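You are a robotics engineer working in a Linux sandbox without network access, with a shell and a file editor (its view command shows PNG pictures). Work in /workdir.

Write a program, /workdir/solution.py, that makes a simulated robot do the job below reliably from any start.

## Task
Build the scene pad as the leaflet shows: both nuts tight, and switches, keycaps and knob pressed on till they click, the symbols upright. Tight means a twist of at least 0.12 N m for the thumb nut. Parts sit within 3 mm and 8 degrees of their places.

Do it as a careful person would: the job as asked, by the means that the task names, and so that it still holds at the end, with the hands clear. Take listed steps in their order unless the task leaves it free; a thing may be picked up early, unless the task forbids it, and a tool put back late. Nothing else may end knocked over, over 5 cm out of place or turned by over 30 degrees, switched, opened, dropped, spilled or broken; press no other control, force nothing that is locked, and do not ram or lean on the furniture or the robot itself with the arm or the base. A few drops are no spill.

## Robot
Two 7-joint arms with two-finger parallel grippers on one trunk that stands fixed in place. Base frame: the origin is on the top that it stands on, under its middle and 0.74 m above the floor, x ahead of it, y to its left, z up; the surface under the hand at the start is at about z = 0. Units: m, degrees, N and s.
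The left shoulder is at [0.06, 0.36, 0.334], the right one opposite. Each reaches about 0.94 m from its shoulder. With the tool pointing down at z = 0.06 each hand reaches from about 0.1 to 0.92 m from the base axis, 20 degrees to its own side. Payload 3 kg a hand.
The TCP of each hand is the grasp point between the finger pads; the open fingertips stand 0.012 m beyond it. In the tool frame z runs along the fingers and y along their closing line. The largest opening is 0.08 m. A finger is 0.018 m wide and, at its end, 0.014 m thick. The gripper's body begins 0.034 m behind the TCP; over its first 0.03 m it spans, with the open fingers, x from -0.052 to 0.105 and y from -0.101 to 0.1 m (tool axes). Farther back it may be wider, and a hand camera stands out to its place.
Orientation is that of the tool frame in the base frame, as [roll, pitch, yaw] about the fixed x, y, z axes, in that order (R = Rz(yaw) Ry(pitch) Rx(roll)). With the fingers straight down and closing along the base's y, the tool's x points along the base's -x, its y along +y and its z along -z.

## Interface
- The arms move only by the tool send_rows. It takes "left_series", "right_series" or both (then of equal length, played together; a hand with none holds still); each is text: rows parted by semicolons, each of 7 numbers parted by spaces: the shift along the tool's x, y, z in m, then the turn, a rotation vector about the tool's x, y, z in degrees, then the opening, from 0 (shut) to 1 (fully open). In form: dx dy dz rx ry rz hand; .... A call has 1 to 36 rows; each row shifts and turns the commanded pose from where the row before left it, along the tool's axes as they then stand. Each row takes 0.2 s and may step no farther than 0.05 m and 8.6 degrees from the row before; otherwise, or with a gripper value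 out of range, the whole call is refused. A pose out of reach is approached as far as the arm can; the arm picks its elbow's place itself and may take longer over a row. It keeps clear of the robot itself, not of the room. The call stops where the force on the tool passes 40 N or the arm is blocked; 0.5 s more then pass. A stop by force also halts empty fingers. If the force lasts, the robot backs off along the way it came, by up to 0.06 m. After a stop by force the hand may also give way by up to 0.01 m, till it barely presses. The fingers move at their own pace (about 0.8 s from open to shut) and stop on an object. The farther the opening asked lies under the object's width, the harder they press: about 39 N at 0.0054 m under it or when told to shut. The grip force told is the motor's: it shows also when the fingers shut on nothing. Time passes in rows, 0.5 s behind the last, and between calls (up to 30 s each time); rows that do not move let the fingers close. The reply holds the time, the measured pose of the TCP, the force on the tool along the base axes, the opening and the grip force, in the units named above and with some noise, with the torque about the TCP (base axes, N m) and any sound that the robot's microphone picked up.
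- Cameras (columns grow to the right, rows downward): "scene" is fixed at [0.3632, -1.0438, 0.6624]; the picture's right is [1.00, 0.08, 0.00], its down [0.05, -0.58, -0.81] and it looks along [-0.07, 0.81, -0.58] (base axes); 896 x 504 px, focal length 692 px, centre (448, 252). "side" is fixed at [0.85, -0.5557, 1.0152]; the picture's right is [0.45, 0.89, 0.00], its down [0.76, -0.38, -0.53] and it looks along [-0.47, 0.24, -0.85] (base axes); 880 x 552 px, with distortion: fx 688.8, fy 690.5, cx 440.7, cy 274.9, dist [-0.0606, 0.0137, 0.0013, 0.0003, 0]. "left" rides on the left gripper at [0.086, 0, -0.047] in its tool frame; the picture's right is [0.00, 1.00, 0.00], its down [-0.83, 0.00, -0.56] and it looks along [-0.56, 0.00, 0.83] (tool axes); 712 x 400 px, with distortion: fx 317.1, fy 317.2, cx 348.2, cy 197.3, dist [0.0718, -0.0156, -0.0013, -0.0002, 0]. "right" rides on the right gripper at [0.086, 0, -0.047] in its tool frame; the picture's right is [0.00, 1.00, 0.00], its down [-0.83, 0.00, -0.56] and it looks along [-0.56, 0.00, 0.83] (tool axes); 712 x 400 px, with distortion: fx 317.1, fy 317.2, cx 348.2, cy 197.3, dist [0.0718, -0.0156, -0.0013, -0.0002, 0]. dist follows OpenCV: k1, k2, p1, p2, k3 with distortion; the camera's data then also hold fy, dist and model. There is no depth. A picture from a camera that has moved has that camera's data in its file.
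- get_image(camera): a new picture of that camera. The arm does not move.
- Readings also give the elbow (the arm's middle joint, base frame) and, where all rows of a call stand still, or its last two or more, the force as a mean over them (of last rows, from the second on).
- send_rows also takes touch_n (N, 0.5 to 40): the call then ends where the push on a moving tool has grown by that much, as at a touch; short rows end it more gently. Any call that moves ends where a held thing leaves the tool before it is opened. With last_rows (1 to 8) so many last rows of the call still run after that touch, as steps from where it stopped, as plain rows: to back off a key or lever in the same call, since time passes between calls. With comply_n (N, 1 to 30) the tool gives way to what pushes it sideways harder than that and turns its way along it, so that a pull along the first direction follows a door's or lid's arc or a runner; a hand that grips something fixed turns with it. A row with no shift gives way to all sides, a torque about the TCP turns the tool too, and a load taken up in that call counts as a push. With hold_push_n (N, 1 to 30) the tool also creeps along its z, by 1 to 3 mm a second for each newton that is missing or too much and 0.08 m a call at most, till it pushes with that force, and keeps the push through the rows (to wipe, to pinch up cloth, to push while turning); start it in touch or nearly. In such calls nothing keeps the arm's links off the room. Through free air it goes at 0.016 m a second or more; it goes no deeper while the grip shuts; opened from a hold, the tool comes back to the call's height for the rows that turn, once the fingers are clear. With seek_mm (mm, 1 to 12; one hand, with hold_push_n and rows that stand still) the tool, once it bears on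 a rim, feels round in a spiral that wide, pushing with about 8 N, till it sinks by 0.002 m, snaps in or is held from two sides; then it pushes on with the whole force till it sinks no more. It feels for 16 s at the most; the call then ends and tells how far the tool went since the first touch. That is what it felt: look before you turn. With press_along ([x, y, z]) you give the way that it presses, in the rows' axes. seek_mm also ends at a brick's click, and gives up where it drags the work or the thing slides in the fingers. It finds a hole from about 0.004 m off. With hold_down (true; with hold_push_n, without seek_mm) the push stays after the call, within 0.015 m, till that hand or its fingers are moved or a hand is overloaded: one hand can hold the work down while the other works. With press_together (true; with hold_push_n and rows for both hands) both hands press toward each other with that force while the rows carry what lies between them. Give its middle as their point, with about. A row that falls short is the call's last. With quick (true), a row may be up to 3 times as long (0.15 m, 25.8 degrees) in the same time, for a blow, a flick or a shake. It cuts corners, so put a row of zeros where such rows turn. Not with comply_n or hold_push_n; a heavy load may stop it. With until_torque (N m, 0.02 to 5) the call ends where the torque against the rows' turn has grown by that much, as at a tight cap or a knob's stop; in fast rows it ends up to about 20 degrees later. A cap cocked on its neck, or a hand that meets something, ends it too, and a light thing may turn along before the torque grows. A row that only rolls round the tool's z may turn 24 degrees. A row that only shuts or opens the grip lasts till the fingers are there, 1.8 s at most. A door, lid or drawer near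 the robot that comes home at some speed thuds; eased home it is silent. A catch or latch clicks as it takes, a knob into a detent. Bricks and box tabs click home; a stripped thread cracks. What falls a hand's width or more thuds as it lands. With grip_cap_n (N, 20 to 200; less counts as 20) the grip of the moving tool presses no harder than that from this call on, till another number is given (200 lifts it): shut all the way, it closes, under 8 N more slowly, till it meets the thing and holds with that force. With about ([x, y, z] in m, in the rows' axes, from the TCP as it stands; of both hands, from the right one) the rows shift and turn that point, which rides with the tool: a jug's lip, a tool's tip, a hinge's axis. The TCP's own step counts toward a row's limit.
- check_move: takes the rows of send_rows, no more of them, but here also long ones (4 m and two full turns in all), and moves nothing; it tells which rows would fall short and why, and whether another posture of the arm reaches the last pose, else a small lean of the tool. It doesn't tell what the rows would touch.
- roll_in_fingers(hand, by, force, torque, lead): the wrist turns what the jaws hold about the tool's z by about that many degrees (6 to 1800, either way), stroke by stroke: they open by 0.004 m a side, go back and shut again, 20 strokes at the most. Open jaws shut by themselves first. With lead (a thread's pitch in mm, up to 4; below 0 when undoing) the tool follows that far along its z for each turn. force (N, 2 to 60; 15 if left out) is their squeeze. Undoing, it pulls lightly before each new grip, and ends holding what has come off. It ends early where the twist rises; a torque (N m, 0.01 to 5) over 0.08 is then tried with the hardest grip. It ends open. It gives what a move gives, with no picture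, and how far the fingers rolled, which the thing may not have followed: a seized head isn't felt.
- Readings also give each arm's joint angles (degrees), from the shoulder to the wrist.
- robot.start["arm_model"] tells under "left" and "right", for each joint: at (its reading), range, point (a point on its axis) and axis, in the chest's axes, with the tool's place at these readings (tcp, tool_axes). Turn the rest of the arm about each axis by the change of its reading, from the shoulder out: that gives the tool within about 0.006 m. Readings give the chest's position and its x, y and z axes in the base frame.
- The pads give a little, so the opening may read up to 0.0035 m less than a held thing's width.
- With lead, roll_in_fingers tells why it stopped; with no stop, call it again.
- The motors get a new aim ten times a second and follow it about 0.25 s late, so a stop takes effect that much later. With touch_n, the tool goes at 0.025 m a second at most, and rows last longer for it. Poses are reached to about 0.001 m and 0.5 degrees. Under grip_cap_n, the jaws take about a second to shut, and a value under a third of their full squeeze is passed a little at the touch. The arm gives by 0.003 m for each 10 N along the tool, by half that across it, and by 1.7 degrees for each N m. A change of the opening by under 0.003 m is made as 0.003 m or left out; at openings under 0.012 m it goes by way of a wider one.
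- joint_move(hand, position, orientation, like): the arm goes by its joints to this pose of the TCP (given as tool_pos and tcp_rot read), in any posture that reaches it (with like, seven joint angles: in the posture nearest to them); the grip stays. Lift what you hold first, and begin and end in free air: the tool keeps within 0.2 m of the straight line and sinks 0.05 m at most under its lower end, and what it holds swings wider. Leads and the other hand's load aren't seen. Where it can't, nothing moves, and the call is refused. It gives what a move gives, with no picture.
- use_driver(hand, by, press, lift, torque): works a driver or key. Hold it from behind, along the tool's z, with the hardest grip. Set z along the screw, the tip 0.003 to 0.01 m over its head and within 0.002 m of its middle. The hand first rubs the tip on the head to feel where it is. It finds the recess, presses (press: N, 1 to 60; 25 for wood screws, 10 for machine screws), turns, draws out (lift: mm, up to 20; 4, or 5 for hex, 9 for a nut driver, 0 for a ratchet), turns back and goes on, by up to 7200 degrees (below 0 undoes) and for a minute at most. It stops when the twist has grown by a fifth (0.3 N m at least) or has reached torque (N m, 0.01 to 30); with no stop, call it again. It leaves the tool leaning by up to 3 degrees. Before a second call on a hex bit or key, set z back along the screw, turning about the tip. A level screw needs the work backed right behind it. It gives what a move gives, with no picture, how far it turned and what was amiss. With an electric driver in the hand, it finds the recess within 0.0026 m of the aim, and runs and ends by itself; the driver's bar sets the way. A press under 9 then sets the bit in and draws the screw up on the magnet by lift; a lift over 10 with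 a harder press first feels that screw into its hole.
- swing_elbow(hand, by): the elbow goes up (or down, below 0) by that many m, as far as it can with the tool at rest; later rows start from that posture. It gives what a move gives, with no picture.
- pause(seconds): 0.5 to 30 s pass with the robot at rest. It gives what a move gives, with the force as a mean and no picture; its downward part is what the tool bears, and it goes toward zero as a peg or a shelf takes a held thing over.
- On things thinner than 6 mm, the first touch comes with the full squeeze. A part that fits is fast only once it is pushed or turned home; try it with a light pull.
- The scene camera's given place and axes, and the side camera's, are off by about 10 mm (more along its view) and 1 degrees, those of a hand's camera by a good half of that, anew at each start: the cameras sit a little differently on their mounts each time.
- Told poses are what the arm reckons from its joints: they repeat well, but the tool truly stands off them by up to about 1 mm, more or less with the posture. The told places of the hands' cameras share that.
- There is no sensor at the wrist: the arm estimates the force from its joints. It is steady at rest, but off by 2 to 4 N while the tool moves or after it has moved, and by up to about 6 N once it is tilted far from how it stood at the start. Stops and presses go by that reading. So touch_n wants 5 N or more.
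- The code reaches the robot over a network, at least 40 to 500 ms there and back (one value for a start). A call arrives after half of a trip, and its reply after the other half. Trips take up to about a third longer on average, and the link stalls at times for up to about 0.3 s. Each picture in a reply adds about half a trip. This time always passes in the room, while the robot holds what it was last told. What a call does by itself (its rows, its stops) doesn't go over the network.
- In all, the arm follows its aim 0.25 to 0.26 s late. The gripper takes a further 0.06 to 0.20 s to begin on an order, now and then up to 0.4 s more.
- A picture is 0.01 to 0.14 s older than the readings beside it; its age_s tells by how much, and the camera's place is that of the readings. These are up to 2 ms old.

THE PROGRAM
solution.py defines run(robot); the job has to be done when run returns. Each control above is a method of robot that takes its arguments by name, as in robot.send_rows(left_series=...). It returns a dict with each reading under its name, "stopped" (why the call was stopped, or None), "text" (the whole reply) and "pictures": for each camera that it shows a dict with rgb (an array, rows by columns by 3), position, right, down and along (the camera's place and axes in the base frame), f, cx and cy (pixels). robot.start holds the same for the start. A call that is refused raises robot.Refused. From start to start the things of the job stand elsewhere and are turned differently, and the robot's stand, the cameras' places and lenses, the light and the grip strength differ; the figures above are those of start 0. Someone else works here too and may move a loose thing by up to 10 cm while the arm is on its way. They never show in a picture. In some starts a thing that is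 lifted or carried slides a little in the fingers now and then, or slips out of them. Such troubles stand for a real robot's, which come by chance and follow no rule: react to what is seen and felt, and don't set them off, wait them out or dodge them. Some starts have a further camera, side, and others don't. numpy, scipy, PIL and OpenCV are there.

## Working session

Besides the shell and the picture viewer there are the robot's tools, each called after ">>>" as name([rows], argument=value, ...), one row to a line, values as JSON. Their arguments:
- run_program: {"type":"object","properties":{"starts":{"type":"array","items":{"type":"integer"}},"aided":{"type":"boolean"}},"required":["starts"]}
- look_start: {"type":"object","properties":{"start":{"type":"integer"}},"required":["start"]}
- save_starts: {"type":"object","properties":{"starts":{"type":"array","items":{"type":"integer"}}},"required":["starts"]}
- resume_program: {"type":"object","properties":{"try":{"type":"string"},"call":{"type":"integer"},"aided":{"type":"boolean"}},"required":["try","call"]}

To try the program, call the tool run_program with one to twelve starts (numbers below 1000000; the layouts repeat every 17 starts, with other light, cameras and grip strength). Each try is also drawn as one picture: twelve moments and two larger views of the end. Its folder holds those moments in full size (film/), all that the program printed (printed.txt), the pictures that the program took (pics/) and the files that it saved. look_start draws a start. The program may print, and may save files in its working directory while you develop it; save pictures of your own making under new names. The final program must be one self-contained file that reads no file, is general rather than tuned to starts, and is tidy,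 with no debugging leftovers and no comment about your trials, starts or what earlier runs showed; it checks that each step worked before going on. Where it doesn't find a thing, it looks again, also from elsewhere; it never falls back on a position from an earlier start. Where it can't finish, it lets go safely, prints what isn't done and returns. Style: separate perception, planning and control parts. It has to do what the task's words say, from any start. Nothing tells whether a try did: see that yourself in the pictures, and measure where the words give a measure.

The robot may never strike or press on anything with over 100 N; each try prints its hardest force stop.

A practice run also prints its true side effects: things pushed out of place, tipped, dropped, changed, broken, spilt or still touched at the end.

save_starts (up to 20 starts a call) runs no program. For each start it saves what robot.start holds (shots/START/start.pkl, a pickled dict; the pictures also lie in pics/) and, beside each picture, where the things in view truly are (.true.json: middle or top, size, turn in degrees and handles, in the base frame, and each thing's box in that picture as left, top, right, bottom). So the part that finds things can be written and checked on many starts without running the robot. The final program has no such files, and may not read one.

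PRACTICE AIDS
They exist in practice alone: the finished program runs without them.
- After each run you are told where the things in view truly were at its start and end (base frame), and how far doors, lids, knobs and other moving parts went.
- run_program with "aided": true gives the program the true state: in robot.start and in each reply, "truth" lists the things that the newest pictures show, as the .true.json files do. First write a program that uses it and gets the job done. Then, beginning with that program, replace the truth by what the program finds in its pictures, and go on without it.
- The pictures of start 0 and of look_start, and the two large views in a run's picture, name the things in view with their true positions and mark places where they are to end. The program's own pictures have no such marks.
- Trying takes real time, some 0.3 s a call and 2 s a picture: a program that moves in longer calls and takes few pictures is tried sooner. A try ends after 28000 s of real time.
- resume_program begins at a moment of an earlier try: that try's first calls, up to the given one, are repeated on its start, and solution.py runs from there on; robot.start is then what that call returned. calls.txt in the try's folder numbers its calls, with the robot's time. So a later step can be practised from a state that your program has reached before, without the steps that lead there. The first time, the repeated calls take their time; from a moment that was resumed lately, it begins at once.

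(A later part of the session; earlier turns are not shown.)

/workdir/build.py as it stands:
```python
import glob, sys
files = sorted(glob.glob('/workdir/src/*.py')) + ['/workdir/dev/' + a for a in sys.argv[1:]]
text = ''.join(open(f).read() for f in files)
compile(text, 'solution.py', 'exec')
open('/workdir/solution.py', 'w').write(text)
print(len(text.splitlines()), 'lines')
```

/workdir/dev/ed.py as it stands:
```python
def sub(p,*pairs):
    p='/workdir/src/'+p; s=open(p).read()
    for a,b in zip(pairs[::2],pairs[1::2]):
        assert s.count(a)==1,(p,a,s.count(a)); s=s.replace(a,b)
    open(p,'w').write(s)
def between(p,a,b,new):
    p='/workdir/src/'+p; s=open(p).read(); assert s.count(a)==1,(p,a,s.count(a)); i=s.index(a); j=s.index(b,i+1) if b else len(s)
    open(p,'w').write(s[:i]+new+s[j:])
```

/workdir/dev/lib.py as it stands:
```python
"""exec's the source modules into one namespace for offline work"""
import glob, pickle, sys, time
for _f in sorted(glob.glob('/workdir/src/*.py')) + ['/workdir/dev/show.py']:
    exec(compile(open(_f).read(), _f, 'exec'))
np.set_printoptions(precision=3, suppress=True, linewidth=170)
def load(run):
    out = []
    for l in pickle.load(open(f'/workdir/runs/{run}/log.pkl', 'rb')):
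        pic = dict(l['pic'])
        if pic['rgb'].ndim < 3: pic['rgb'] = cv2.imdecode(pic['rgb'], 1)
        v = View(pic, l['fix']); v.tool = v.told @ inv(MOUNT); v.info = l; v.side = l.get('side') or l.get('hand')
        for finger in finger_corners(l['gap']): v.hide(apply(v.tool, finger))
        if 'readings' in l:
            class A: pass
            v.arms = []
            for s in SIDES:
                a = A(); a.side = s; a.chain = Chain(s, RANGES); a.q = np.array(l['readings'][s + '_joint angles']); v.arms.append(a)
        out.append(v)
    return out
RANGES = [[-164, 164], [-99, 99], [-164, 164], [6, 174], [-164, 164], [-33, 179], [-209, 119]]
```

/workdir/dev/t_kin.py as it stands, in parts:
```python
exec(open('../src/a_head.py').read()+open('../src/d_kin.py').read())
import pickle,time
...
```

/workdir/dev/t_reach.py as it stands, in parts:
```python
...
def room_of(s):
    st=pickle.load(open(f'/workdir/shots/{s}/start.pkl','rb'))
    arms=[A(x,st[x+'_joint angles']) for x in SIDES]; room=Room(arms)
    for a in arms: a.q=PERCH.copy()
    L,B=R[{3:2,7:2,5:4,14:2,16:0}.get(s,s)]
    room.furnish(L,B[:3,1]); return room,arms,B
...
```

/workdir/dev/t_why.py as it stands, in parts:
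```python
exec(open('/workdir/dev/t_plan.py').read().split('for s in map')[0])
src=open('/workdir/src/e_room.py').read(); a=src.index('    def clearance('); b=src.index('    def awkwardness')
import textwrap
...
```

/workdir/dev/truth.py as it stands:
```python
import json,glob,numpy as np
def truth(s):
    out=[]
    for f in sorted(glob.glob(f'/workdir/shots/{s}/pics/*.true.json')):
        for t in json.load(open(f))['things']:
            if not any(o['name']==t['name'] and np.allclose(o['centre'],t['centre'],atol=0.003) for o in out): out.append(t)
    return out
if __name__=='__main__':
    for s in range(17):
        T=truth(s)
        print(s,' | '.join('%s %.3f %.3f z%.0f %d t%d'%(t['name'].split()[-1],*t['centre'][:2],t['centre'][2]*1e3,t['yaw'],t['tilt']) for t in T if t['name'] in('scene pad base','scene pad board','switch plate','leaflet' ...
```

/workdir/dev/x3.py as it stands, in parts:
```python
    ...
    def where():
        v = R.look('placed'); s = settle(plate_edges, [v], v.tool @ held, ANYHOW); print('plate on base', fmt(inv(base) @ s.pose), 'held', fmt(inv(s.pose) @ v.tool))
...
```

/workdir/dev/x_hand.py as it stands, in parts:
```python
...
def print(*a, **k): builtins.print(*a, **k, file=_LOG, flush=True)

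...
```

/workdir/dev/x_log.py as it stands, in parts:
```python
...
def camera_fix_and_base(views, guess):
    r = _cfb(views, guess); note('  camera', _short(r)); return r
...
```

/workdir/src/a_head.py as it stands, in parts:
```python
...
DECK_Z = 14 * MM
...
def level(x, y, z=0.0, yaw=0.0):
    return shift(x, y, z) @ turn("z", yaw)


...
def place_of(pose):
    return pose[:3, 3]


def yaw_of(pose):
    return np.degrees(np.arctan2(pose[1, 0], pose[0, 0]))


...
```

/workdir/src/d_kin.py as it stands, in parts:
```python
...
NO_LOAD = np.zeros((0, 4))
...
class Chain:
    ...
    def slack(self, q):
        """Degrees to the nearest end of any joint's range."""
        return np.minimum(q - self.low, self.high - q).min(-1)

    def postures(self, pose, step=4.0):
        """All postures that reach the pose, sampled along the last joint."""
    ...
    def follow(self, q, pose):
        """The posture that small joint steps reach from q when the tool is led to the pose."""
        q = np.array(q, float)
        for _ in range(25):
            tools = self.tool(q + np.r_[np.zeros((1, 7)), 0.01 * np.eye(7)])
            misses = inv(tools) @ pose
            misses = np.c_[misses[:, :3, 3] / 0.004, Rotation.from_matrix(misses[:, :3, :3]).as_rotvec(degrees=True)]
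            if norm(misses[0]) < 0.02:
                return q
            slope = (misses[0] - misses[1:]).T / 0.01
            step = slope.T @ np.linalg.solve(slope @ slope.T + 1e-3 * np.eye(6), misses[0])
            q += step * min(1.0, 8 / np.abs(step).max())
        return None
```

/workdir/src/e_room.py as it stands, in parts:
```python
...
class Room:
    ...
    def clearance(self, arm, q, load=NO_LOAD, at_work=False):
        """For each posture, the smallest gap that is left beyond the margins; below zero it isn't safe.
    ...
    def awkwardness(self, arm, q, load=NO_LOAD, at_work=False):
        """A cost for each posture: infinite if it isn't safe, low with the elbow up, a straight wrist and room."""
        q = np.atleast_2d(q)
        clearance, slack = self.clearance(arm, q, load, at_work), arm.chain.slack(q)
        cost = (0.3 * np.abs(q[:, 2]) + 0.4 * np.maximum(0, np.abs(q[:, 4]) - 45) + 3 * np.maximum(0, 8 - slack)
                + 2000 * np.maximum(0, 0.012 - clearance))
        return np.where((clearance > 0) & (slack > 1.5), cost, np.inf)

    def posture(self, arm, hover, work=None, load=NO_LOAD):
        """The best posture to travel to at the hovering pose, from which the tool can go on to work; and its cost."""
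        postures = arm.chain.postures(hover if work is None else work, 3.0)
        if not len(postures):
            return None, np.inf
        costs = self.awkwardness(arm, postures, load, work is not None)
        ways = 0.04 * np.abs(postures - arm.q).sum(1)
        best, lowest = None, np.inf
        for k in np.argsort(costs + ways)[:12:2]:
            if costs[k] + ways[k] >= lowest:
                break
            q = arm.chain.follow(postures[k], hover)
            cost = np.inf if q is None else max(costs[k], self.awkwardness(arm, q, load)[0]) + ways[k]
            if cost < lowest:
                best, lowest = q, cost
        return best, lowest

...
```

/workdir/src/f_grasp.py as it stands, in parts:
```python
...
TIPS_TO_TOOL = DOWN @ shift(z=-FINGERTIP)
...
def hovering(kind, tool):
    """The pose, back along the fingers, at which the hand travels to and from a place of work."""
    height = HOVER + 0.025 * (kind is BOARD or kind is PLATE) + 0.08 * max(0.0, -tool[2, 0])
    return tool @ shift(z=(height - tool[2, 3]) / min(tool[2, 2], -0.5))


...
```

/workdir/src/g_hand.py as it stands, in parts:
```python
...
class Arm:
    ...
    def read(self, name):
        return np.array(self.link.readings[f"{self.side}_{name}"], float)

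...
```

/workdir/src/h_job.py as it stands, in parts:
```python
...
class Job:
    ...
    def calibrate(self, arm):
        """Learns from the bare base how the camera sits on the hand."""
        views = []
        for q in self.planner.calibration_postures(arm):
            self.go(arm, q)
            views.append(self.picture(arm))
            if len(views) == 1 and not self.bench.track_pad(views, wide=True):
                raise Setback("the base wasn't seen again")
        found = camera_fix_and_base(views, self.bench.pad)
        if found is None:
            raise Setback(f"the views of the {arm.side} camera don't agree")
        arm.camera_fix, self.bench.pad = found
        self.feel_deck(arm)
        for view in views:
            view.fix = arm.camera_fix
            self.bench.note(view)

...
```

```bash
cd /workdir; cat > tmp/a.py <<'E'
exec(open('/workdir/dev/t_reach.py').read().split("if __name__=='__main__':\n  for")[0])
for s in (0,2,8):
    room,arms,B=room_of(s); room.clutter=None
    for arm in arms:
      for yaw in (0,90,180,270):
        work=B@level(0,0,DECK_Z,yaw)@TIPS_TO_TOOL; hov=hovering(None,work)
        P=arm.chain.postures(work,3.0)
        c=room.awkwardness(arm,P,NO_LOAD,True) if len(P) else np.array([])
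        out=[]
        for k in np.argsort(c)[:12:4]:
            q=arm.chain.follow(P[k],hov)
            out.append((round(c[k],0),np.round(P[k]).astype(int).tolist(),None if q is None else (round(room.clearance(arm,q)[0]*1e3), round(arm.chain.slack(q),1))))
        print(s,arm.side,yaw,len(P),np.isfinite(c).sum(),out[:2], round(room.posture(arm,hov,work)[1],0))
E
python tmp/a.py
```

```text
0 left 0 48 38 [(np.float64(0.0), [67, 38, 1, 114, -1, 28, 22], (18, np.float64(58.2))), (np.float64(2.0), [59, 38, 7, 114, -10, 28, 28], (18, np.float64(58.3)))] 11.0
0 left 90 29 19 [(np.float64(1.0), [70, 38, -3, 114, 4, 28, 109], (18, np.float64(9.6))), (np.float64(4.0), [81, 39, -13, 113, 17, 29, 100], (18, np.float64(17.3)))] 16.0
0 left 180 48 38 [(np.float64(0.0), [67, 38, 1, 114, -1, 28, -158], (18, np.float64(50.9))), (np.float64(2.0), [59, 38, 7, 114, -10, 28, -152], (18, np.float64(56.0)))] 16.0
0 left 270 48 38 [(np.float64(0.0), [67, 38, 1, 114, -1, 28, -68], (18, np.float64(58.2))), (np.float64(2.0), [59, 38, 7, 114, -10, 28, -62], (18, np.float64(58.3)))] 13.0
0 right 0 123 115 [(np.float64(11.0), [44, 15, 8, 166, 66, -2, 31], (18, np.float64(-1.4))), (np.float64(12.0), [38, 15, 11, 167, 58, -3, 37], (18, np.float64(-1.5)))] inf
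0 right 90 128 116 [(np.float64(10.0), [28, 15, -9, 166, -64, -3, 40], (18, np.float64(-1.4))), (np.float64(11.0), [48, 16, 4, 165, 69, -1, -62], (18, np.float64(-1.3)))] inf
0 right 180 124 111 [(np.float64(10.0), [28, 15, -9, 166, -64, -3, -50], (18, np.float64(-1.4))), (np.float64(11.0), [48, 16, 4, 165, 69, -1, -152], (18, np.float64(-1.3)))] inf
0 right 270 132 116 [(np.float64(10.0), [28, 15, -9, 166, -64, -3, -140], (18, np.float64(-1.4))), (np.float64(12.0), [33, 15, -12, 167, -57, -4, -146], (18, np.float64(-1.5)))] inf
2 left 0 53 43 [(np.float64(0.0), [68, 34, 0, 122, 0, 24, -23], (18, np.float64(50.3))), (np.float64(2.0), [75, 34, -7, 122, 9, 25, -29], (18, np.float64(50.4)))] 11.0
2 left 90 53 43 [(np.float64(0.0), [68, 34, 0, 122, 0, 24, 67], (18, np.float64(50.3))), (np.float64(2.0), [75, 34, -7, 122, 9, 25, 61], (18, np.float64(50.4)))] 13.0
2 left 180 34 25 [(np.float64(1.0), [64, 34, 3, 122, -4, 24, -200], (18, np.float64(8.5))), (np.float64(5.0), [50, 35, 16, 121, -21, 26, -188], (18, np.float64(18.4)))] 19.0
2 left 270 53 43 [(np.float64(0.0), [68, 34, 0, 122, 0, 24, -113], (18, np.float64(50.3))), (np.float64(2.0), [75, 34, -7, 122, 9, 25, -119], (18, np.float64(50.4)))] 15.0
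2 right 0 130 119 [(np.float64(6.0), [33, 15, -4, 166, -57, -1, -185], (18, np.float64(-29.3))), (np.float64(7.0), [35, 15, -6, 167, -53, -2, -188], (18, np.float64(-28.6)))] inf
2 right 90 129 119 [(np.float64(6.0), [33, 15, -4, 166, -57, -1, 85], (18, np.float64(0.0))), (np.float64(7.0), [35, 15, -6, 167, -53, -2, 82], (18, np.float64(-0.0)))] inf
2 right 180 141 131 [(np.float64(6.0), [33, 15, -4, 166, -57, -1, -5], (18, np.float64(0.0))), (np.float64(7.0), [35, 15, -6, 167, -53, -2, -8], (18, np.float64(-0.0)))] inf
2 right 270 137 126 [(np.float64(6.0), [33, 15, -4, 166, -57, -1, -95], (18, np.float64(0.0))), (np.float64(7.0), [35, 15, -6, 167, -53, -2, -98], (18, np.float64(-0.0)))] inf
8 left 0 125 107 [(np.float64(4.0), [24, 15, -4, 166, -50, -1, -65], (18, np.float64(0.9))), (np.float64(5.0), [26, 14, -5, 167, -46, -2, -68], (18, np.float64(0.8)))] inf
8 left 90 123 106 [(np.float64(4.0), [24, 15, -4, 166, -50, -1, 25], (18, np.float64(0.9))), (np.float64(5.0), [26, 14, -5, 167, -46, -2, 22], (18, np.float64(0.8)))] inf
8 left 180 120 108 [(np.float64(4.0), [42, 15, 4, 166, 50, -1, 40], (18, np.float64(0.9))), (np.float64(5.0), [48, 15, 0, 165, 58, 0, 34], (18, np.float64(1.0)))] inf
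8 left 270 128 110 [(np.float64(4.0), [24, 15, -4, 166, -50, -1, -155], (18, np.float64(0.9))), (np.float64(6.0), [28, 14, -6, 167, -43, -2, -161], (18, np.float64(0.8)))] inf
8 right 0 48 39 [(np.float64(0.0), [65, 39, 0, 112, -1, 29, -158], (18, np.float64(50.9))), (np.float64(2.0), [58, 39, 7, 112, -10, 30, -152], (18, np.float64(56.1)))] 16.0
8 right 90 29 20 [(np.float64(1.0), [69, 39, -3, 112, 4, 29, 109], (18, np.float64(9.6))), (np.float64(4.0), [80, 40, -14, 112, 18, 30, 100], (18, np.float64(17.4)))] 16.0
8 right 180 48 39 [(np.float64(0.0), [65, 39, 0, 112, -1, 29, 22], (18, np.float64(60.0))), (np.float64(2.0), [58, 39, 7, 112, -10, 30, 28], (18, np.float64(60.1)))] 11.0
8 right 270 48 39 [(np.float64(0.0), [65, 39, 0, 112, -1, 29, -68], (18, np.float64(60.0))), (np.float64(2.0), [58, 39, 7, 112, -10, 30, -62], (18, np.float64(60.1)))] 13.0
```

```bash
cd /workdir; cat > tmp/e.py <<'E'
exec(open('/workdir/dev/ed.py').read())
sub('d_kin.py','''            slope = (misses[0] - misses[1:]).T / 0.01
            step = slope.T @ np.linalg.solve(slope @ slope.T + 1e-3 * np.eye(6), misses[0])
''','''            slope = (misses[0] - misses[1:]).T / 0.01
            for _ in range(2):
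                step = slope.T @ np.linalg.solve(slope @ slope.T + 1e-3 * np.eye(6), misses[0])
                slope = slope * np.where(step > 0, q < self.high - 3, q > self.low + 3)
''','''q += step * min(1.0, 8 / np.abs(step).max())''','''q = np.clip(q + step * min(1.0, 8 / (np.abs(step).max() + 1e-9)), self.low + 2, self.high - 2)''')
sub('e_room.py','''        for k in np.argsort(costs + ways)[:12:2]:
''','''        for k in np.argsort(costs + ways)[[rank for rank in (0, 2, 4, 8, 14, 22, 32, 48, 64) if rank < len(costs)]]:
''')
sub('h_job.py','''camera_fix_and_base(views, self.bench.pad)''','''camera_fix_and_base(views, level(*place_of(self.bench.pad)[:2], 0, yaw_of(self.bench.pad)))''')
E
python tmp/e.py; python tmp/a.py | awk '{print $1,$2,$3,$NF}' | tr '\n' ';'; python dev/t_plan.py 0 1 2 4 6 8 9 10 11 12 13 15
```

```text
0 left 0 11.0;0 left 90 16.0;0 left 180 16.0;0 left 270 13.0;0 right 0 66.0;0 right 90 63.0;0 right 180 67.0;0 right 270 71.0;2 left 0 11.0;2 left 90 13.0;2 left 180 19.0;2 left 270 15.0;2 right 0 64.0;2 right 90 54.0;2 right 180 55.0;2 right 270 58.0;8 left 0 55.0;8 left 90 60.0;8 left 180 55.0;8 left 270 65.0;8 right 0 16.0;8 right 90 16.0;8 right 180 11.0;8 right 270 13.0;0 14 {'left': 8, 'right': 0} switch(258,-416) 144->63 l t15 k0 o0; switch(395,-420) 83->48 r t-0 k0 o0; record(217,-465) 174->59 r t28 k0 o0; play(550,-365) 81->45 r t-0 k0 o0; pause(492,-407) 77->45 r t-0 k0 o0; plus(347,-402) 150->34 l t-12 k-0 o0 7s
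1 13 {'left': 1, 'right': 10} minus(198,303) -->91 r t-6 k0 o5; knob(63,52) -->96 r t40 k-45 o0 6s
2 14 {'left': 11, 'right': 0} record(153,-262) -->98 l t-12 k-0 o8; play(324,-429) 119->39 l t15 k-0 o0; plus(225,-484) 147->51 r t28 k-0 o0 7s
4 14 {'left': 4, 'right': 0} nut(193,-426) -->67 l t40 k30 o0; nut(431,-505) 89->49 r t-0 k-30 o0; switch(292,-412) 159->49 l t15 k0 o0; switch(320,-452) 153->44 r t15 k-0 o0; switch(427,-449) 98->57 r t-0 k-0 o0; switch(122,-575) 157->48 r t28 k-0 o0; record(239,-386) -->55 l t-12 k0 o0; play(377,-475) 107->60 r t-0 k-0 o0; stop(369,-382) 142->32 l t15 k0 o0; minus(293,-530) 153->46 r t15 k0 o0 11s
6 14 {'left': 2, 'right': 0} nut(347,-540) 81->54 r t-0 k0 o0; switch(203,-414) -->101 r t40 k-22 o0; switch(376,-432) 101->61 r t-0 k-0 o0; switch(306,-518) 140->45 r t15 k0 o0; switch(94,-468) -->NONE; switch(402,-535) 92->52 r t-0 k0 o0; switch(456,-507) 92->52 r t-0 k0 o0; record(240,-543) 151->52 r t15 k-0 o0; play(158,-588) 160->65 r t15 k0 o0; pause(331,-408) 158->35 l t15 k-0 o0; plus(186,-295) -->128 l t-25 k-39 o26; minus(272,-418) 163->65 l t15 k-22 o0 15s
8 14 {'left': 1, 'right': 9} switch(72,78) -->62 r t15 k0 o0; switch(117,13) -->66 l t15 k22 o0; play(-31,104) 110->99 l t-0 k0 o0; pause(129,-65) -->47 l t-0 k0 o0 8s
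9 12 {'left': 10, 'right': 0} switch(57,-205) -->70 l t-12 k22 o0; switch(131,-264) -->106 l t-25 k3 o26 6s
10 14 {'left': 9, 'right': 0} nut(27,-161) 78->53 l t15 k-15 o0; switch(48,73) -->60 r t-19 k0 o0; switch(400,72) -->63 l t-0 k-22 o0; switch(131,-271) -->126 l t-25 k-12 o27; pause(238,-371) -->62 l t-12 k-0 o0 5s
11 14 {'left': 8, 'right': 0} nut(258,-460) 146->44 r t28 k-15 o0; switch(373,-375) 101->62 r t-0 k0 o0; switch(544,-282) 80->44 r t-0 k-0 o0; switch(458,-472) 81->46 r t-0 k-0 o0; record(409,-477) 82->47 r t-0 k0 o0; pause(491,-408) 80->46 r t-0 k-0 o0 7s
12 14 {'left': 10, 'right': 0} nut(204,-306) -->40 l t-12 k15 o0; switch(65,52) -->119 r t-25 k-0 o26; switch(38,-199) -->83 l t-19 k0 o0; play(321,-41) -->32 l t-0 k-0 o0 7s
13 14 {'left': 5, 'right': 0} nut(229,-507) 138->45 r t28 k15 o0; switch(238,-378) -->89 l t15 k-22 o0; switch(295,-446) 152->57 r t15 k-0 o0; switch(185,-475) -->96 r t40 k-22 o0; switch(319,-557) 104->60 r t-0 k-0 o0; switch(111,-593) 155->68 r t15 k0 o0; pause(208,-259) -->71 l t-0 k-22 o0; stop(435,-190) -->46 l t-0 k22 o0; plus(345,-445) 145->45 r t15 k0 o0 13s
15 14 {'left': 1, 'right': 10} nut(60,235) -->NONE; play(20,111) -->78 l t28 k0 o0; minus(97,7) -->100 l t-25 k0 o4 5s
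```

```bash
cd /workdir; python build.py show.py x_log.py
```

```text
1918 lines
```

>>> run_program(starts=[0,2,4,8], aided=true)

```text
start 0: the program ran to its end; ended at 152 s after 98 calls; force stops 0; side effects: none; picture: runs/029_start0/film.png
truly, at the start (base frame, m): scene pad board middle [0.399, -0.084, 0.012], turned -39.0 degrees; switch plate middle [0.204, 0.007, 0.015], turned -23.0 degrees; thumb nut middle [0.428, -0.256, 0.006], turned 136.0 degrees; thumb nut middle [0.505, -0.188, 0.006], turned 92.0 degrees; key switch middle [0.317, -0.329, 0.008], turned -54.0 degrees; key switch middle [0.395, -0.42, 0.008], turned 49.0 degrees; key switch middle [0.464, -0.313, 0.008], turned 138.0 degrees; key switch middle [0.433, -0.211, 0.008], turned -68.0 degrees; key switch middle [0.258, -0.416, 0.008], turned 111.0 degrees; key switch middle [0.223, -0.282, 0.008], turned 42.0 degrees; record keycap middle [0.217, -0.465, 0.005], turned -7.0 degrees; play keycap middle [0.55, -0.365, 0.005], turned 21.0 degrees; pause keycap middle [0.492, -0.407, 0.005], turned -6.0 degrees; stop keycap middle [0.399, -0.285, 0.005], turned 77.0 degrees; plus keycap middle [0.347, -0.402, 0.005], turned 143.0 degrees; minus keycap middle [0.555, -0.211, 0.005], turned 10.0 degrees
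truly, at the end (base frame, m): scene pad board middle [0.399, -0.084, 0.012], turned -39.0 degrees; switch plate middle [0.204, 0.007, 0.015], turned -23.0 degrees; thumb nut middle [0.428, -0.256, 0.006], turned 136.0 degrees; thumb nut middle [0.505, -0.188, 0.006], turned 92.0 degrees; key switch middle [0.317, -0.329, 0.008], turned -54.0 degrees; key switch middle [0.395, -0.42, 0.008], turned 49.0 degrees; key switch middle [0.464, -0.313, 0.008], turned 138.0 degrees; key switch middle [0.433, -0.211, 0.008], turned -68.0 degrees; key switch middle [0.258, -0.416, 0.008], turned 111.0 degrees; key switch middle [0.223, -0.282, 0.008], turned 42.0 degrees; record keycap middle [0.217, -0.465, 0.005], turned -7.0 degrees; play keycap middle [0.55, -0.365, 0.005], turned 21.0 degrees; pause keycap middle [0.492, -0.407, 0.005], turned -6.0 degrees; stop keycap middle [0.399, -0.285, 0.005], turned 77.0 degrees; plus keycap middle [0.347, -0.402, 0.005], turned 143.0 degrees; minus keycap middle [0.555, -0.211, 0.005], turned 10.0 degrees
setback: the right arm found no way
setback: the right arm found no way
setback: the right arm found no way
stopped: the right arm found no way

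start 2: the program ran to its end; ended at 165 s after 101 calls; force stops 1, the hardest at 40 N; side effects: pad board is still touched; picture: runs/029_start2/film.png
truly, at the start (base frame, m): scene pad board middle [0.162, 0.097, 0.012], turned 126.0 degrees; switch plate middle [0.396, 0.053, 0.015], turned -97.0 degrees; thumb nut middle [0.361, -0.128, 0.006], turned 57.0 degrees; thumb nut middle [0.152, -0.181, 0.006], turned 160.0 degrees; key switch middle [0.055, -0.121, 0.008], turned 6.0 degrees; key switch middle [0.21, -0.261, 0.008], turned -79.0 degrees; key switch middle [0.423, -0.143, 0.008], turned -106.0 degrees; key switch middle [0.195, -0.162, 0.008], turned -18.0 degrees; key switch middle [0.266, -0.37, 0.008], turned -110.0 degrees; key switch middle [0.204, -0.198, 0.008], turned -80.0 degrees; record keycap middle [0.153, -0.262, 0.005], turned 172.0 degrees; play keycap middle [0.324, -0.429, 0.005], turned 5.0 degrees; pause keycap middle [0.101, -0.117, 0.005], turned -40.0 degrees; stop keycap middle [0.409, -0.196, 0.005], turned -161.0 degrees; plus keycap middle [0.225, -0.484, 0.005], turned -136.0 degrees; minus keycap middle [0.333, -0.319, 0.005], turned 127.0 degrees
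truly, at the end (base frame, m): scene pad board middle [0.276, -0.148, 0.073], turned -89.0 degrees; switch plate middle [0.396, 0.053, 0.015], turned -97.0 degrees; thumb nut middle [0.361, -0.128, 0.006], turned 57.0 degrees; thumb nut middle [0.152, -0.181, 0.006], turned 160.0 degrees; key switch middle [0.055, -0.121, 0.008], turned 6.0 degrees; key switch middle [0.21, -0.261, 0.008], turned -79.0 degrees; key switch middle [0.423, -0.143, 0.008], turned -106.0 degrees; key switch middle [0.195, -0.162, 0.008], turned -18.0 degrees; key switch middle [0.266, -0.37, 0.008], turned -110.0 degrees; key switch middle [0.204, -0.198, 0.008], turned -80.0 degrees; record keycap middle [0.153, -0.262, 0.005], turned 172.0 degrees; play keycap middle [0.324, -0.429, 0.005], turned 5.0 degrees; pause keycap middle [0.101, -0.117, 0.005], turned -40.0 degrees; stop keycap middle [0.409, -0.196, 0.005], turned -161.0 degrees; plus keycap middle [0.225, -0.484, 0.005], turned -136.0 degrees; minus keycap middle [0.333, -0.319, 0.005], turned 127.0 degrees
setback: the right hand was stopped while lining up
751, in mount
    goal = self.fetch(seat)
  File "solution.py", line 1729, in fetch
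    part = self.find(kind)
  File "solution.py", line 1883, in g
    try: r = f(self, *a, **k)
             ~^^^^^^^^^^^^^^^
  File "solution.py", line 1547, in find
    leads = [lead for lead in self.bench.leads(kind) if all(apart(lead, other) > 0.015 for other in doubted)]
                              ~~~~~~~~~~~~~~~~^^^^^^
  File "solution.py", line 730, in leads
    return [pose for pose in [self.sheets[kind.name]] if pose is not None]
                              ~~~~~~~~~~~^^^^^^^^^^^
KeyError: 'board'

start 4: the program ran to its end; ended at 717 s after 429 calls; force stops 0; side effects: none; picture: runs/029_start4/film.png
truly, at the start (base frame, m): scene pad board middle [0.292, 0.008, 0.022], turned -99.0 degrees; switch plate middle [0.382, -0.007, 0.015], turned -99.0 degrees; thumb nut middle [0.193, -0.426, 0.006], turned -6.0 degrees; thumb nut middle [0.431, -0.505, 0.006], turned 161.0 degrees; key switch middle [0.347, -0.313, 0.008], turned 127.0 degrees; key switch middle [0.32, -0.452, 0.008], turned 169.0 degrees; key switch middle [0.366, -0.275, 0.008], turned -6.0 degrees; key switch middle [0.292, -0.412, 0.008], turned 111.0 degrees; key switch middle [0.427, -0.449, 0.008], turned -61.0 degrees; key switch middle [0.122, -0.575, 0.008], turned -152.0 degrees; record keycap middle [0.239, -0.386, 0.005], turned -61.0 degrees; play keycap middle [0.377, -0.475, 0.005], turned -75.0 degrees; pause keycap middle [0.395, -0.167, 0.005], turned -96.0 degrees; stop keycap middle [0.369, -0.382, 0.005], turned -124.0 degrees; plus keycap middle [0.157, -0.202, 0.005], turned -101.0 degrees; minus keycap middle [0.293, -0.53, 0.005], turned 35.0 degrees
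truly, at the end (base frame, m): scene pad board middle [0.266, -0.26, 0.024], turned -103.0 degrees; switch plate middle [0.265, -0.259, 0.018], turned -103.0 degrees; thumb nut middle [0.293, -0.194, 0.026], turned 53.0 degrees; thumb nut middle [0.262, -0.33, 0.026], turned 58.0 degrees; key switch middle [0.347, -0.313, 0.008], turned 127.0 degrees; key switch middle [0.32, -0.452, 0.008], turned 169.0 degrees; key switch middle [0.366, -0.275, 0.008], turned -6.0 degrees; key switch middle [0.292, -0.412, 0.008], turned 111.0 degrees; key switch middle [0.427, -0.449, 0.008], turned -61.0 degrees; key switch middle [0.122, -0.575, 0.008], turned -152.0 degrees; record keycap middle [0.239, -0.386, 0.005], turned -61.0 degrees; play keycap middle [0.377, -0.475, 0.005], turned -75.0 degrees; pause keycap middle [0.395, -0.167, 0.005], turned -96.0 degrees; stop keycap middle [0.369, -0.382, 0.005], turned -124.0 degrees; plus keycap middle [0.157, -0.202, 0.005], turned -101.0 degrees; minus keycap middle [0.293, -0.53, 0.005], turned 35.0 degrees
setback: the nut isn't between the fingers
setback: the right arm found no way
setback: the right arm found no way
stopped: the right arm found no way

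start 8: the program ran to its end; ended at 416 s after 230 calls; force stops 0; side effects: none; picture: runs/029_start8/film.png
truly, at the start (base frame, m): scene pad board middle [0.202, 0.273, 0.012], turned -151.0 degrees; switch plate middle [0.5, 0.325, 0.015], turned -102.0 degrees; thumb nut middle [0.284, 0.318, 0.006], turned 59.0 degrees; thumb nut middle [0.178, 0.069, 0.006], turned -123.0 degrees; key switch middle [0.117, 0.013, 0.008], turned -58.0 degrees; key switch middle [0.12, 0.063, 0.008], turned 178.0 degrees; key switch middle [0.256, -0.072, 0.008], turned 169.0 degrees; key switch middle [0.357, 0.104, 0.008], turned 116.0 degrees; key switch middle [0.228, 0.03, 0.008], turned -44.0 degrees; key switch middle [0.072, 0.078, 0.008], turned 100.0 degrees; record keycap middle [0.44, 0.168, 0.005], turned 4.0 degrees; play keycap middle [-0.031, 0.104, 0.005], turned -67.0 degrees; pause keycap middle [0.129, -0.065, 0.005], turned -140.0 degrees; stop keycap middle [0.286, 0.041, 0.005], turned 87.0 degrees; plus keycap middle [0.469, 0.126, 0.005], turned -127.0 degrees; minus keycap middle [0.158, 0.129, 0.005], turned 101.0 degrees
truly, at the end (base frame, m): scene pad board middle [0.301, 0.195, 0.024], turned -135.0 degrees; switch plate middle [0.023, 0.158, 0.003], turned -54.0 degrees; thumb nut middle [0.284, 0.318, 0.006], turned 59.0 degrees; thumb nut middle [0.178, 0.069, 0.006], turned -123.0 degrees; key switch middle [0.117, 0.013, 0.008], turned -58.0 degrees; key switch middle [0.12, 0.063, 0.008], turned 178.0 degrees; key switch middle [0.256, -0.072, 0.008], turned 169.0 degrees; key switch middle [0.357, 0.104, 0.008], turned 116.0 degrees; key switch middle [0.228, 0.03, 0.008], turned -44.0 degrees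; key switch middle [0.072, 0.078, 0.008], turned 100.0 degrees; record keycap middle [0.44, 0.168, 0.005], turned 4.0 degrees; play keycap middle [-0.031, 0.104, 0.005], turned -67.0 degrees; pause keycap middle [0.129, -0.065, 0.005], turned -140.0 degrees; stop keycap middle [0.286, 0.041, 0.005], turned 87.0 degrees; plus keycap middle [0.469, 0.126, 0.005], turned -127.0 degrees; minus keycap middle [0.158, 0.129, 0.005], turned 101.0 degrees
setback: the left arm found no way
setback: the pad wasn't seen
setback: the pad wasn't seen
751, in mount
    goal = self.fetch(seat)
  File "solution.py", line 1729, in fetch
    part = self.find(kind)
  File "solution.py", line 1883, in g
    try: r = f(self, *a, **k)
             ~^^^^^^^^^^^^^^^
  File "solution.py", line 1547, in find
    leads = [lead for lead in self.bench.leads(kind) if all(apart(lead, other) > 0.015 for other in doubted)]
                              ~~~~~~~~~~~~~~~~^^^^^^
  File "solution.py", line 730, in leads
    return [pose for pose in [self.sheets[kind.name]] if pose is not None]
                              ~~~~~~~~~~~^^^^^^^^^^^
KeyError: 'plate'
```

```bash
cd /workdir; ls runs | tail -5; echo ---0; grep -v "picture\|^  fit" runs/029_start0/log.txt | tail -42 | head -30 | sed -E 's/ dq \[[^]]*\]//' | cut -c1-200
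```

```text
028_start8
029_start0
029_start2
029_start4
029_start8
---0
   #47 83.8 r 2 rows  [308.6, -206.9, 85.7] [-174.3, 1.0, 130.1] q [-79, 15, 99, 169, -44, 25, 112]  F [-0.6, 0.7, -0.1] Mz 0.11 gap 79.9 
> calibrate (right) 
   #48 86.1 r joint  [287.4, -202.7, 80.8] [-160.9, 6.3, 114.6] q [-45, -6, 83, 165, 7, 36, 98]  F [-1.1, -0.7, -0.2] Mz 0.11 gap 79.9 
   #49 88.0 r joint  [300.3, -195.3, 129.9] [-179.7, -0.1, 96.0] q [-12, -28, 61, 172, 50, 33, 85]  F [0.0, -0.2, 0.0] Mz 0.08 gap 79.9 
   #51 91.5 r joint  [300.3, -195.0, 130.0] [179.9, -0.3, -178.8] q [-13, -30, 64, 172, 52, 34, -2]  F [-0.5, -0.3, -0.7] Mz 0.12 gap 79.9 
   #53 94.7 r joint  [299.8, -195.1, 129.8] [179.7, 0.1, -93.8] q [-12, -28, 61, 172, 50, 33, -85]  F [-0.6, 1.2, 0.2] Mz 0.08 gap 79.9 
   #55 97.9 r joint  [300.0, -194.7, 129.8] [179.8, 0.1, -9.0] q [-8, -26, 57, 173, 46, 31, -167]  F [-0.4, 1.3, -1.3] Mz 0.02 gap 79.9 
   #57 105.5 r joint  [257.5, -152.6, 189.8] [179.9, 0.1, 90.3] q [8, -45, 50, 172, 45, 51, 105]  F [-0.1, 0.9, -0.2] Mz -0.03 gap 79.9 
   #59 108.0 r joint  [343.0, -237.0, 189.7] [-179.8, -0.3, 90.1] q [20, -29, 4, 171, 4, 38, 110]  F [-0.3, 1.4, 1.4] Mz 0.29 gap 79.9 
  camera ([-2.18 1.27 -1.62 | -0.27 -0.12 -0.88], [299.81 -194.48 -0.20 | -0.08 0.14 -44.98])
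> feel_deck (right) 
   #61 111.6 r joint  [352.9, -257.6, 81.4] [-165.5, 9.3, 135.7] q [-48, 2, 69, 164, -33, 30, 97]  F [-1.2, 0.5, 1.2] Mz 0.17 gap 79.9 
   REFUSED joint_move it found no way there; nothing moved [-79.  14.  98. 171. -52.  17. 114.]
   REFUSED joint_move it found no way there; nothing moved [-79.  14.  98. 171. -52.  17. 114.]
   #62 113.5 r joint  [303.8, -178.1, 81.4] [-178.2, -1.5, 141.0] q [-66, 12, 90, 169, -42, 18, 104]  F [-0.2, 0.4, -1.5] Mz 0.20 gap 79.9 
   REFUSED joint_move it found no way there; nothing moved [-79.  14.  98. 171. -52.  17. 114.]
   REFUSED joint_move it found no way there; nothing moved [-79.  14.  98. 171. -52.  17. 114.]
   #63 115.0 r joint  [302.7, -173.8, 84.9] [-179.4, -3.6, 136.8] q [-69, 14, 91, 169, -41, 17, 106]  F [0.0, 0.7, -0.9] Mz 0.16 gap 79.9 
   REFUSED joint_move it found no way there; nothing moved [-79.  14.  98. 171. -52.  17. 114.]
! SETBACK in feel_deck the right arm found no way
> recover () 
> calibrate (right) 
   #64 117.4 r joint  [351.7, -217.1, 92.9] [-172.8, 7.9, 110.2] q [-47, -6, 78, 164, -1, 26, 101]  F [-0.1, 0.3, -0.1] Mz 0.10 gap 79.9 
   #65 119.5 r joint  [300.6, -194.5, 130.1] [-179.7, 0.0, 95.8] q [-11, -28, 61, 172, 50, 33, 86]  F [0.1, -0.5, -0.7] Mz 0.02 gap 79.9 
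   #67 123.0 r joint  [300.2, -194.5, 129.9] [-179.9, -0.1, -178.9] q [-13, -30, 64, 172, 52, 34, -1]  F [-0.2, 0.2, 0.3] Mz 0.12 gap 79.9 
   #69 126.2 r joint  [300.3, -194.5, 130.0] [179.9, -0.2, -94.1] q [-12, -29, 62, 172, 50, 33, -84]  F [0.4, 1.7, -0.4] Mz 0.06 gap 79.9 
   #71 129.4 r joint  [300.1, -194.2, 130.0] [179.9, 0.2, -8.9] q [-9, -26, 58, 172, 47, 31, -168]  F [0.5, -0.1, -0.1] Mz 0.04 gap 79.9 
   #73 137.1 r joint  [257.9, -151.6, 189.9] [179.9, 0.1, 90.1] q [8, -45, 50, 172, 44, 50, 106]  F [0.2, -0.1, -0.3] Mz 0.04 gap 79.9 
   #75 139.6 r joint  [343.0, -237.3, 189.4] [-179.9, -0.3, 90.2] q [20, -29, 4, 171, 4, 38, 110]  F [-0.1, 1.0, 0.5] Mz 0.27 gap 79.9 
  camera ([-2.65 1.37 -1.55 | -0.24 -0.03 -0.74], [299.84 -194.44 -0.19 | -0.12 0.09 -45.06])
```

```bash
cd /workdir; echo ---2; grep -v "picture" runs/029_start2/log.txt | grep -B22 -A12 "SETBACK" | sed -E 's/ dq \[[^]]*\]//' | cut -c1-260 | head -50
```

```text
---2
   #85 142.3 r 5 rows  [277.8, -186.7, 52.4] [179.6, -2.6, 178.3] q [136, 35, -74, 166, 85, 36, -17]  F [-0.9, -0.4, 1.6] Mz -0.04 gap 4.9 
   #86 144.0 r 5 rows  [277.2, -186.4, 52.2] [179.6, -2.6, 178.3] q [136, 35, -74, 166, 85, 36, -17]  F [0.6, 0.4, 2.1] Mz 0.06 gap 4.9 
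   #87 145.8 r 21 rows {'touch_n': 5.0} [277.6, -186.5, 48.9] [179.4, -2.6, 178.4] q [134, 35, -72, 166, 86, 36, -18]  F [-0.7, 0.2, 3.1] Mz 0.09 gap 4.9 stopped in row 6 (right hand): the force on the tool changed by as much as was asked
< touch True 0.0s
   #88 146.9 r 2 rows  [277.5, -186.2, 51.7] [179.7, -2.6, 178.3] q [135, 35, -74, 166, 85, 36, -17]  F [-0.4, 0.8, 0.6] Mz 0.00 gap 4.9 
  fit watch_hold board_edges [24] [276.06 -148.89 36.38 | 0.10 -0.36 -89.86] 0.17/77 moved [-0.03 -0.12 -0.03 | 0.31 -0.09 0.50] in hand [1.10 38.18 14.86 | -177.36 0.84 -91.79]
  fit track_pad base_edges [20, 24] [275.86 -148.68 0.18 | -0.23 -0.22 -90.30] 0.67/264 moved [0.00 0.12 0.03 | -0.23 -0.22 0.05]
  fit track_pad base_edges [20, 24] [275.85 -148.68 0.19 | -0.24 -0.23 -90.30] 0.68/263 moved [-0.00 0.11 0.04 | -0.24 -0.23 0.05]
   #90 148.9 r 5 rows  [276.3, -186.2, 52.8] [179.3, -3.1, 177.8] q [136, 34, -74, 166, 84, 36, -17]  F [-0.7, -1.1, 1.4] Mz 0.09 gap 4.9 
   #91 150.6 r 5 rows  [276.5, -186.2, 52.6] [179.7, -2.8, 177.8] q [136, 34, -74, 166, 84, 35, -16]  F [0.3, -2.2, 2.2] Mz 0.04 gap 4.9 
   #92 152.2 r 5 rows  [275.9, -186.3, 52.4] [179.7, -2.8, 177.8] q [136, 34, -74, 166, 84, 35, -16]  F [-2.4, -4.7, 4.1] Mz 0.05 gap 4.6 
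   #93 153.9 r 5 rows  [275.8, -185.4, 54.9] [179.7, -2.7, 177.7] q [137, 33, -75, 167, 83, 35, -16]  F [-4.5, -0.4, 10.3] Mz -0.06 gap 4.6 
   #94 155.5 r 5 rows  [275.7, -186.2, 51.4] [179.1, -3.2, 178.2] q [135, 33, -74, 166, 85, 35, -18]  F [-2.3, -3.5, 6.4] Mz 0.27 gap 4.6 
   #95 157.2 r 5 rows  [275.4, -185.2, 53.6] [179.7, -3.1, 178.1] q [136, 33, -74, 166, 83, 35, -16]  F [-8.1, -2.6, 14.1] Mz 0.03 gap 4.6 
   #96 158.4 r 22 rows {'touch_n': 5.0} [275.5, -185.3, 53.2] [179.8, -3.0, 178.1] q [136, 33, -74, 166, 83, 35, -16]  F [-1.6, 0.4, 4.2] Mz 0.06 gap 4.9 stopped in row 3 (right hand): the force on the tool changed by as much as was asked
< touch True 0.0s
   #97 159.5 r 2 rows  [276.6, -184.9, 53.6] [179.8, -3.0, 178.1] q [136, 33, -74, 166, 83, 35, -16]  F [-1.4, 0.7, 2.2] Mz 0.03 gap 4.9 
  fit watch_hold board_edges [25] [273.85 -148.50 37.95 | 0.55 -0.96 -86.94] 0.36/75 moved [0.96 -1.30 -0.37 | 0.82 -0.50 3.06] in hand [2.35 37.17 15.28 | -176.58 1.49 -94.83]
  fit track_pad base_edges [20, 25] [275.95 -148.67 0.10 | -0.23 -0.17 -90.15] 0.61/264 moved [-0.01 0.10 -0.09 | -0.23 -0.17 0.15]
  fit track_pad base_edges [20, 25] [275.95 -148.67 0.10 | -0.23 -0.18 -90.15] 0.61/264 moved [-0.01 0.10 -0.09 | -0.23 -0.18 0.15]
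   #99 161.5 r 5 rows  [276.9, -185.0, 51.3] [179.4, -3.9, 174.6] q [134, 33, -74, 166, 84, 36, -14]  F [0.4, 1.4, 0.0] Mz 0.07 gap 4.6 
   #100 163.1 r 5 rows  [277.2, -184.9, 53.4] [178.9, -3.7, 174.7] q [135, 32, -74, 166, 84, 35, -14]  F [1.4, 1.5, -0.4] Mz 0.14 gap 4.6 stopped in row 5 (right hand): the force on the tool passed its limit at 40 N (the readings are from after the stop); the 
! SETBACK in insert the right hand was stopped while lining up
> recover () 
   #101 164.6 r 4 rows  [279.0, -185.5, 86.0] [178.9, -3.7, 174.6] q [149, 33, -91, 169, 74, 38, -7]  F [-0.7, 1.3, -1.9] Mz -0.06 gap 4.6 
> mount (board) 
> find (board) 
Traceback (most recent call last):
  File "solution.py", line 1915, in run
    try: _run(robot)
         ~~~~^^^^^^^
  File "solution.py", line 1787, in run
    job.build()
    ~~~~~~~~~^^
  File "solution.py", line 1781, in build
```

```bash
cd /workdir; grep -v "picture" runs/029_start2/log.txt | grep -A42 -m1 "^> take" | sed -E 's/ dq \[[^]]*\]//; s/stopped in row/STOP/; s/: the force on the tool changed by as much as was asked//' | cut -c1-240; grep -B3 -m1 "^> take" runs/029_start2/log.txt | cut -c1-240
```

```text
> take (board, [161.51 97.00 1.04 | 1.56 0.39 125.51], Plan(73 r [38.00 -0.00 15.20 | -180.00 0.00 -90.00])) 
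   #51 93.1 r joint  [141.5, 130.7, 112.4] [179.5, 1.7, 35.7] q [76, 14, 4, 137, 0, 30, -135]  F [0.3, 0.8, 1.3] Mz 0.01 gap 40.0 
   #52 94.3 r 1 rows {'grip_cap_n': 40} [141.1, 130.5, 111.9] [179.5, 1.7, 35.5] q [76, 15, 4, 137, 0, 30, -135]  F [1.2, 1.6, 1.1] Mz -0.04 gap 24.0 
  fit locate board_edges [17] [161.46 95.56 0.88 | 2.42 0.27 125.48] 0.76/130 moved [-1.14 0.87 -0.19 | 0.87 -0.12 -0.03]
   #54 96.3 r 5 rows  [137.9, 127.9, 42.6] [179.5, 2.6, 35.5] q [78, 25, 3, 136, 1, 22, -136]  F [0.9, -0.5, -0.3] Mz 0.20 gap 24.0 
  fit locate board_edges [18] [161.09 95.55 1.32 | 2.57 0.07 125.42] 0.66/117 moved [0.20 0.32 0.42 | 0.14 -0.19 -0.05]
   #56 98.3 r 5 rows  [138.0, 127.3, 33.7] [-179.8, 2.4, 35.5] q [77, 26, 3, 136, 1, 20, -136]  F [0.5, 0.9, 0.3] Mz 0.11 gap 24.0 
   #57 102.0 r 15 rows {'touch_n': 5.0} [137.5, 126.3, 17.7] [-179.8, 2.5, 35.5] q [77, 28, 4, 135, 1, 18, -136]  F [0.3, 0.8, 0.3] Mz 0.16 gap 24.0 
< touch False 0.0s
   #58 103.0 r 1 rows {'grip_cap_n': 40} [137.5, 126.4, 17.7] [-179.8, 2.5, 35.5] q [77, 28, 4, 135, 1, 18, -136]  F [0.3, 1.0, 0.3] Mz 0.17 gap 10.8 
   #59 104.5 r 4 rows  [137.3, 126.0, 29.8] [-179.8, 2.5, 35.5] q [76, 27, 4, 136, 1, 19, -136]  F [0.6, 0.3, -0.8] Mz 0.03 gap 10.8 
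   #60 106.5 r 7 rows  [140.4, 128.5, 114.7] [-179.8, 2.5, 35.5] q [74, 14, 6, 137, 1, 30, -136]  F [0.3, -0.8, -1.3] Mz -0.07 gap 10.8 
  fit watch_hold board_edges [19] [164.57 97.31 98.36 | 2.48 -0.22 124.96] 0.72/75 moved [-0.86 -0.15 0.11 | -0.00 -0.33 -0.48] in hand [0.86 38.56 14.92 | -179.89 -0.04 -89.40]
> insert (board, [-0.00 0.00 14.00 | -0.00 0.00 -0.00]) 
   #62 109.4 r joint  [412.6, 132.6, 216.2] [-162.3, 8.1, -68.7] q [104, 18, -48, 128, 24, 22, -71]  F [1.2, 0.9, -1.5] Mz 0.10 gap 4.9 
   #63 112.0 r joint  [276.7, -188.5, 109.7] [180.0, 0.0, -179.8] q [160, 42, -98, 172, 73, 44, -8]  F [0.8, 1.0, -0.2] Mz 0.07 gap 4.9 
  fit watch_hold board_edges [20] [275.77 -150.50 94.03 | 0.39 0.43 -89.33] 0.16/77 moved [-0.01 1.03 0.31 | 0.23 0.30 1.04] in hand [-0.17 38.55 14.61 | -179.66 -0.34 -90.44]
  fit track_pad base_edges [20] [275.77 -148.78 -0.12 | -0.04 0.09 -90.25] 0.74/172 moved [-0.50 0.76 -0.10 | -0.04 0.09 0.14]
   #65 113.7 r 4 rows  [272.8, -187.4, 65.5] [-179.9, -0.1, 179.4] q [145, 36, -80, 169, 84, 36, -15]  F [0.4, 0.4, 0.4] Mz 0.03 gap 4.9 
   #66 115.1 r 4 rows  [273.3, -187.2, 55.3] [-179.6, -0.1, 179.3] q [140, 37, -75, 168, 87, 35, -17]  F [-0.4, -0.8, 6.8] Mz 0.07 gap 4.9 
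  fit watch_hold board_edges [21] [273.01 -149.59 39.83 | 1.04 -0.10 -90.14] 0.13/78 moved [-0.00 0.05 0.16 | 0.77 -0.09 0.13] in hand [-0.21 38.56 14.44 | -178.89 -0.24 -90.57]
  fit track_pad base_edges [20, 21] [275.83 -148.88 -0.27 | 0.05 0.28 -90.23] 0.81/266 moved [0.10 0.06 -0.14 | 0.05 0.28 0.02]
   #68 117.1 r 5 rows  [275.8, -187.1, 50.9] [179.6, -1.4, 179.3] q [137, 37, -73, 166, 88, 36, -19]  F [0.3, -1.0, 2.5] Mz 0.08 gap 4.9 
   #69 118.7 r 5 rows  [276.3, -187.1, 52.2] [-180.0, -1.1, 179.2] q [138, 36, -74, 167, 87, 36, -18]  F [1.2, -1.6, 1.3] Mz 0.07 gap 4.9 
   #70 120.4 r 5 rows  [276.3, -187.1, 51.9] [-180.0, -1.1, 179.3] q [137, 36, -73, 167, 87, 36, -18]  F [0.4, 0.1, 2.9] Mz 0.20 gap 4.9 
   #71 122.0 r 5 rows  [276.3, -187.1, 52.1] [-180.0, -1.1, 179.3] q [137, 36, -73, 167, 87, 36, -18]  F [1.0, -0.4, 2.0] Mz 0.07 gap 4.9 
   #72 123.7 r 5 rows  [276.3, -186.9, 52.1] [-180.0, -1.1, 179.3] q [137, 36, -73, 167, 87, 36, -18]  F [0.2, -1.8, 3.5] Mz 0.10 gap 4.9 
  fit watch_hold board_edges [22] [274.79 -149.12 36.27 | 0.75 -0.48 -89.51] 0.14/76 moved [0.29 -1.04 -0.29 | 0.70 -0.87 0.63] in hand [0.82 38.25 14.75 | -178.19 0.64 -91.18]
  fit track_pad base_edges [20, 22] [275.81 -148.81 -0.16 | -0.09 0.17 -90.27] 0.79/263 moved [-0.07 -0.02 0.11 | -0.09 0.17 -0.04]
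   #74 125.7 r 5 rows  [276.8, -186.6, 51.9] [179.5, -2.2, 178.3] q [136, 36, -74, 166, 86, 36, -18]  F [0.1, -3.1, 3.7] Mz 0.10 gap 4.9 
   #75 127.3 r 5 rows  [276.7, -186.6, 52.0] [179.5, -2.2, 178.3] q [137, 36, -74, 166, 86, 37, -18]  F [-0.2, -0.9, 2.0] Mz -0.07 gap 4.9 
   #76 129.0 r 5 rows  [277.0, -186.3, 51.6] [179.4, -1.7, 178.3] q [137, 36, -74, 166, 87, 36, -18]  F [0.2, -2.8, 3.8] Mz 0.12 gap 4.9 
   #77 130.6 r 5 rows  [277.1, -186.3, 51.7] [179.2, -1.9, 178.8] q [136, 36, -74, 166, 87, 36, -19]  F [0.0, -1.2, 1.1] Mz 0.09 gap 4.9 
   #78 132.3 r 5 rows  [277.2, -186.4, 52.2] [179.3, -2.0, 178.9] q [137, 36, -74, 166, 87, 36, -19]  F [-0.9, 1.0, 1.4] Mz 0.02 gap 4.9 
   #79 134.0 r 5 rows  [277.3, -186.6, 52.0] [179.4, -2.1, 178.4] q [136, 36, -74, 166, 86, 36, -18]  F [0.6, -0.5, 0.9] Mz 0.08 gap 4.9 
   #80 135.9 r 21 rows {'touch_n': 5.0} [277.3, -186.4, 49.0] [179.2, -2.1, 178.4] q [135, 36, -72, 166, 88, 36, -19]  F [0.3, -0.3, 2.1] Mz -0.01 gap 4.9 STOP 6 (right hand)
< touch True 0.0s
   #81 137.0 r 2 rows  [277.5, -186.3, 51.3] [179.6, -1.8, 178.3] q [136, 35, -73, 166, 86, 36, -18]  F [0.3, -0.1, 0.6] Mz -0.07 gap 4.9 
  fit watch_hold board_edges [23] [276.04 -148.76 36.13 | 0.59 -0.18 -90.32] 0.17/77 moved [0.10 -0.17 -0.07 | 0.53 -0.09 0.11] in hand [0.98 38.15 14.83 | -177.65 0.74 -91.29]
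  fit track_pad base_edges [20, 23] [275.75 -148.68 0.16 | -0.16 -0.22 -90.35] 0.79/262 moved [-0.13 -0.06 0.31 | -0.16 -0.22 -0.08]
   #83 138.9 r 5 rows  [276.8, -187.0, 53.0] [179.7, -2.6, 178.3] q [136, 35, -74, 166, 85, 36, -17]  F [1.2, 0.0, 1.5] Mz 0.00 gap 4.9 
   #84 140.7 r 5 rows  [277.8, -186.8, 52.5] [179.6, -2.6, 178.3] q [136, 35, -74, 166, 85, 36, -17]  F [0.4, -1.1, 2.0] Mz 0.16 gap 4.9 
   #85 142.3 r 5 rows  [277.8, -186.7, 52.4] [179.6, -2.6, 178.3] q [136, 35, -74, 166, 85, 36, -17]  F [-0.9, -0.4, 1.6] Mz -0.04 gap 4.9 
< examine [161.51 97.00 1.04 | 1.56 0.39 125.51] 0.4s
< find [161.51 97.00 1.04 | 1.56 0.39 125.51] 0.4s
< to_seat (Plan(73 r [38.00 -0.00 15.20 | -180.00 0.00 -90.00]), Plan(74 r [38.00 0.00 15.20 | 180.00 0.00 90.00]), Plan(106 l [38.00 -0.00 15.20 | -180.00 0.00 -90.00]) ..4) 0.2s
> take (board, [161.51 97.00 1.04 | 1.56 0.39 125.51], Plan(73 r [38.00 -0.00 15.20 | -180.00 0.00 -90.00])) 
```

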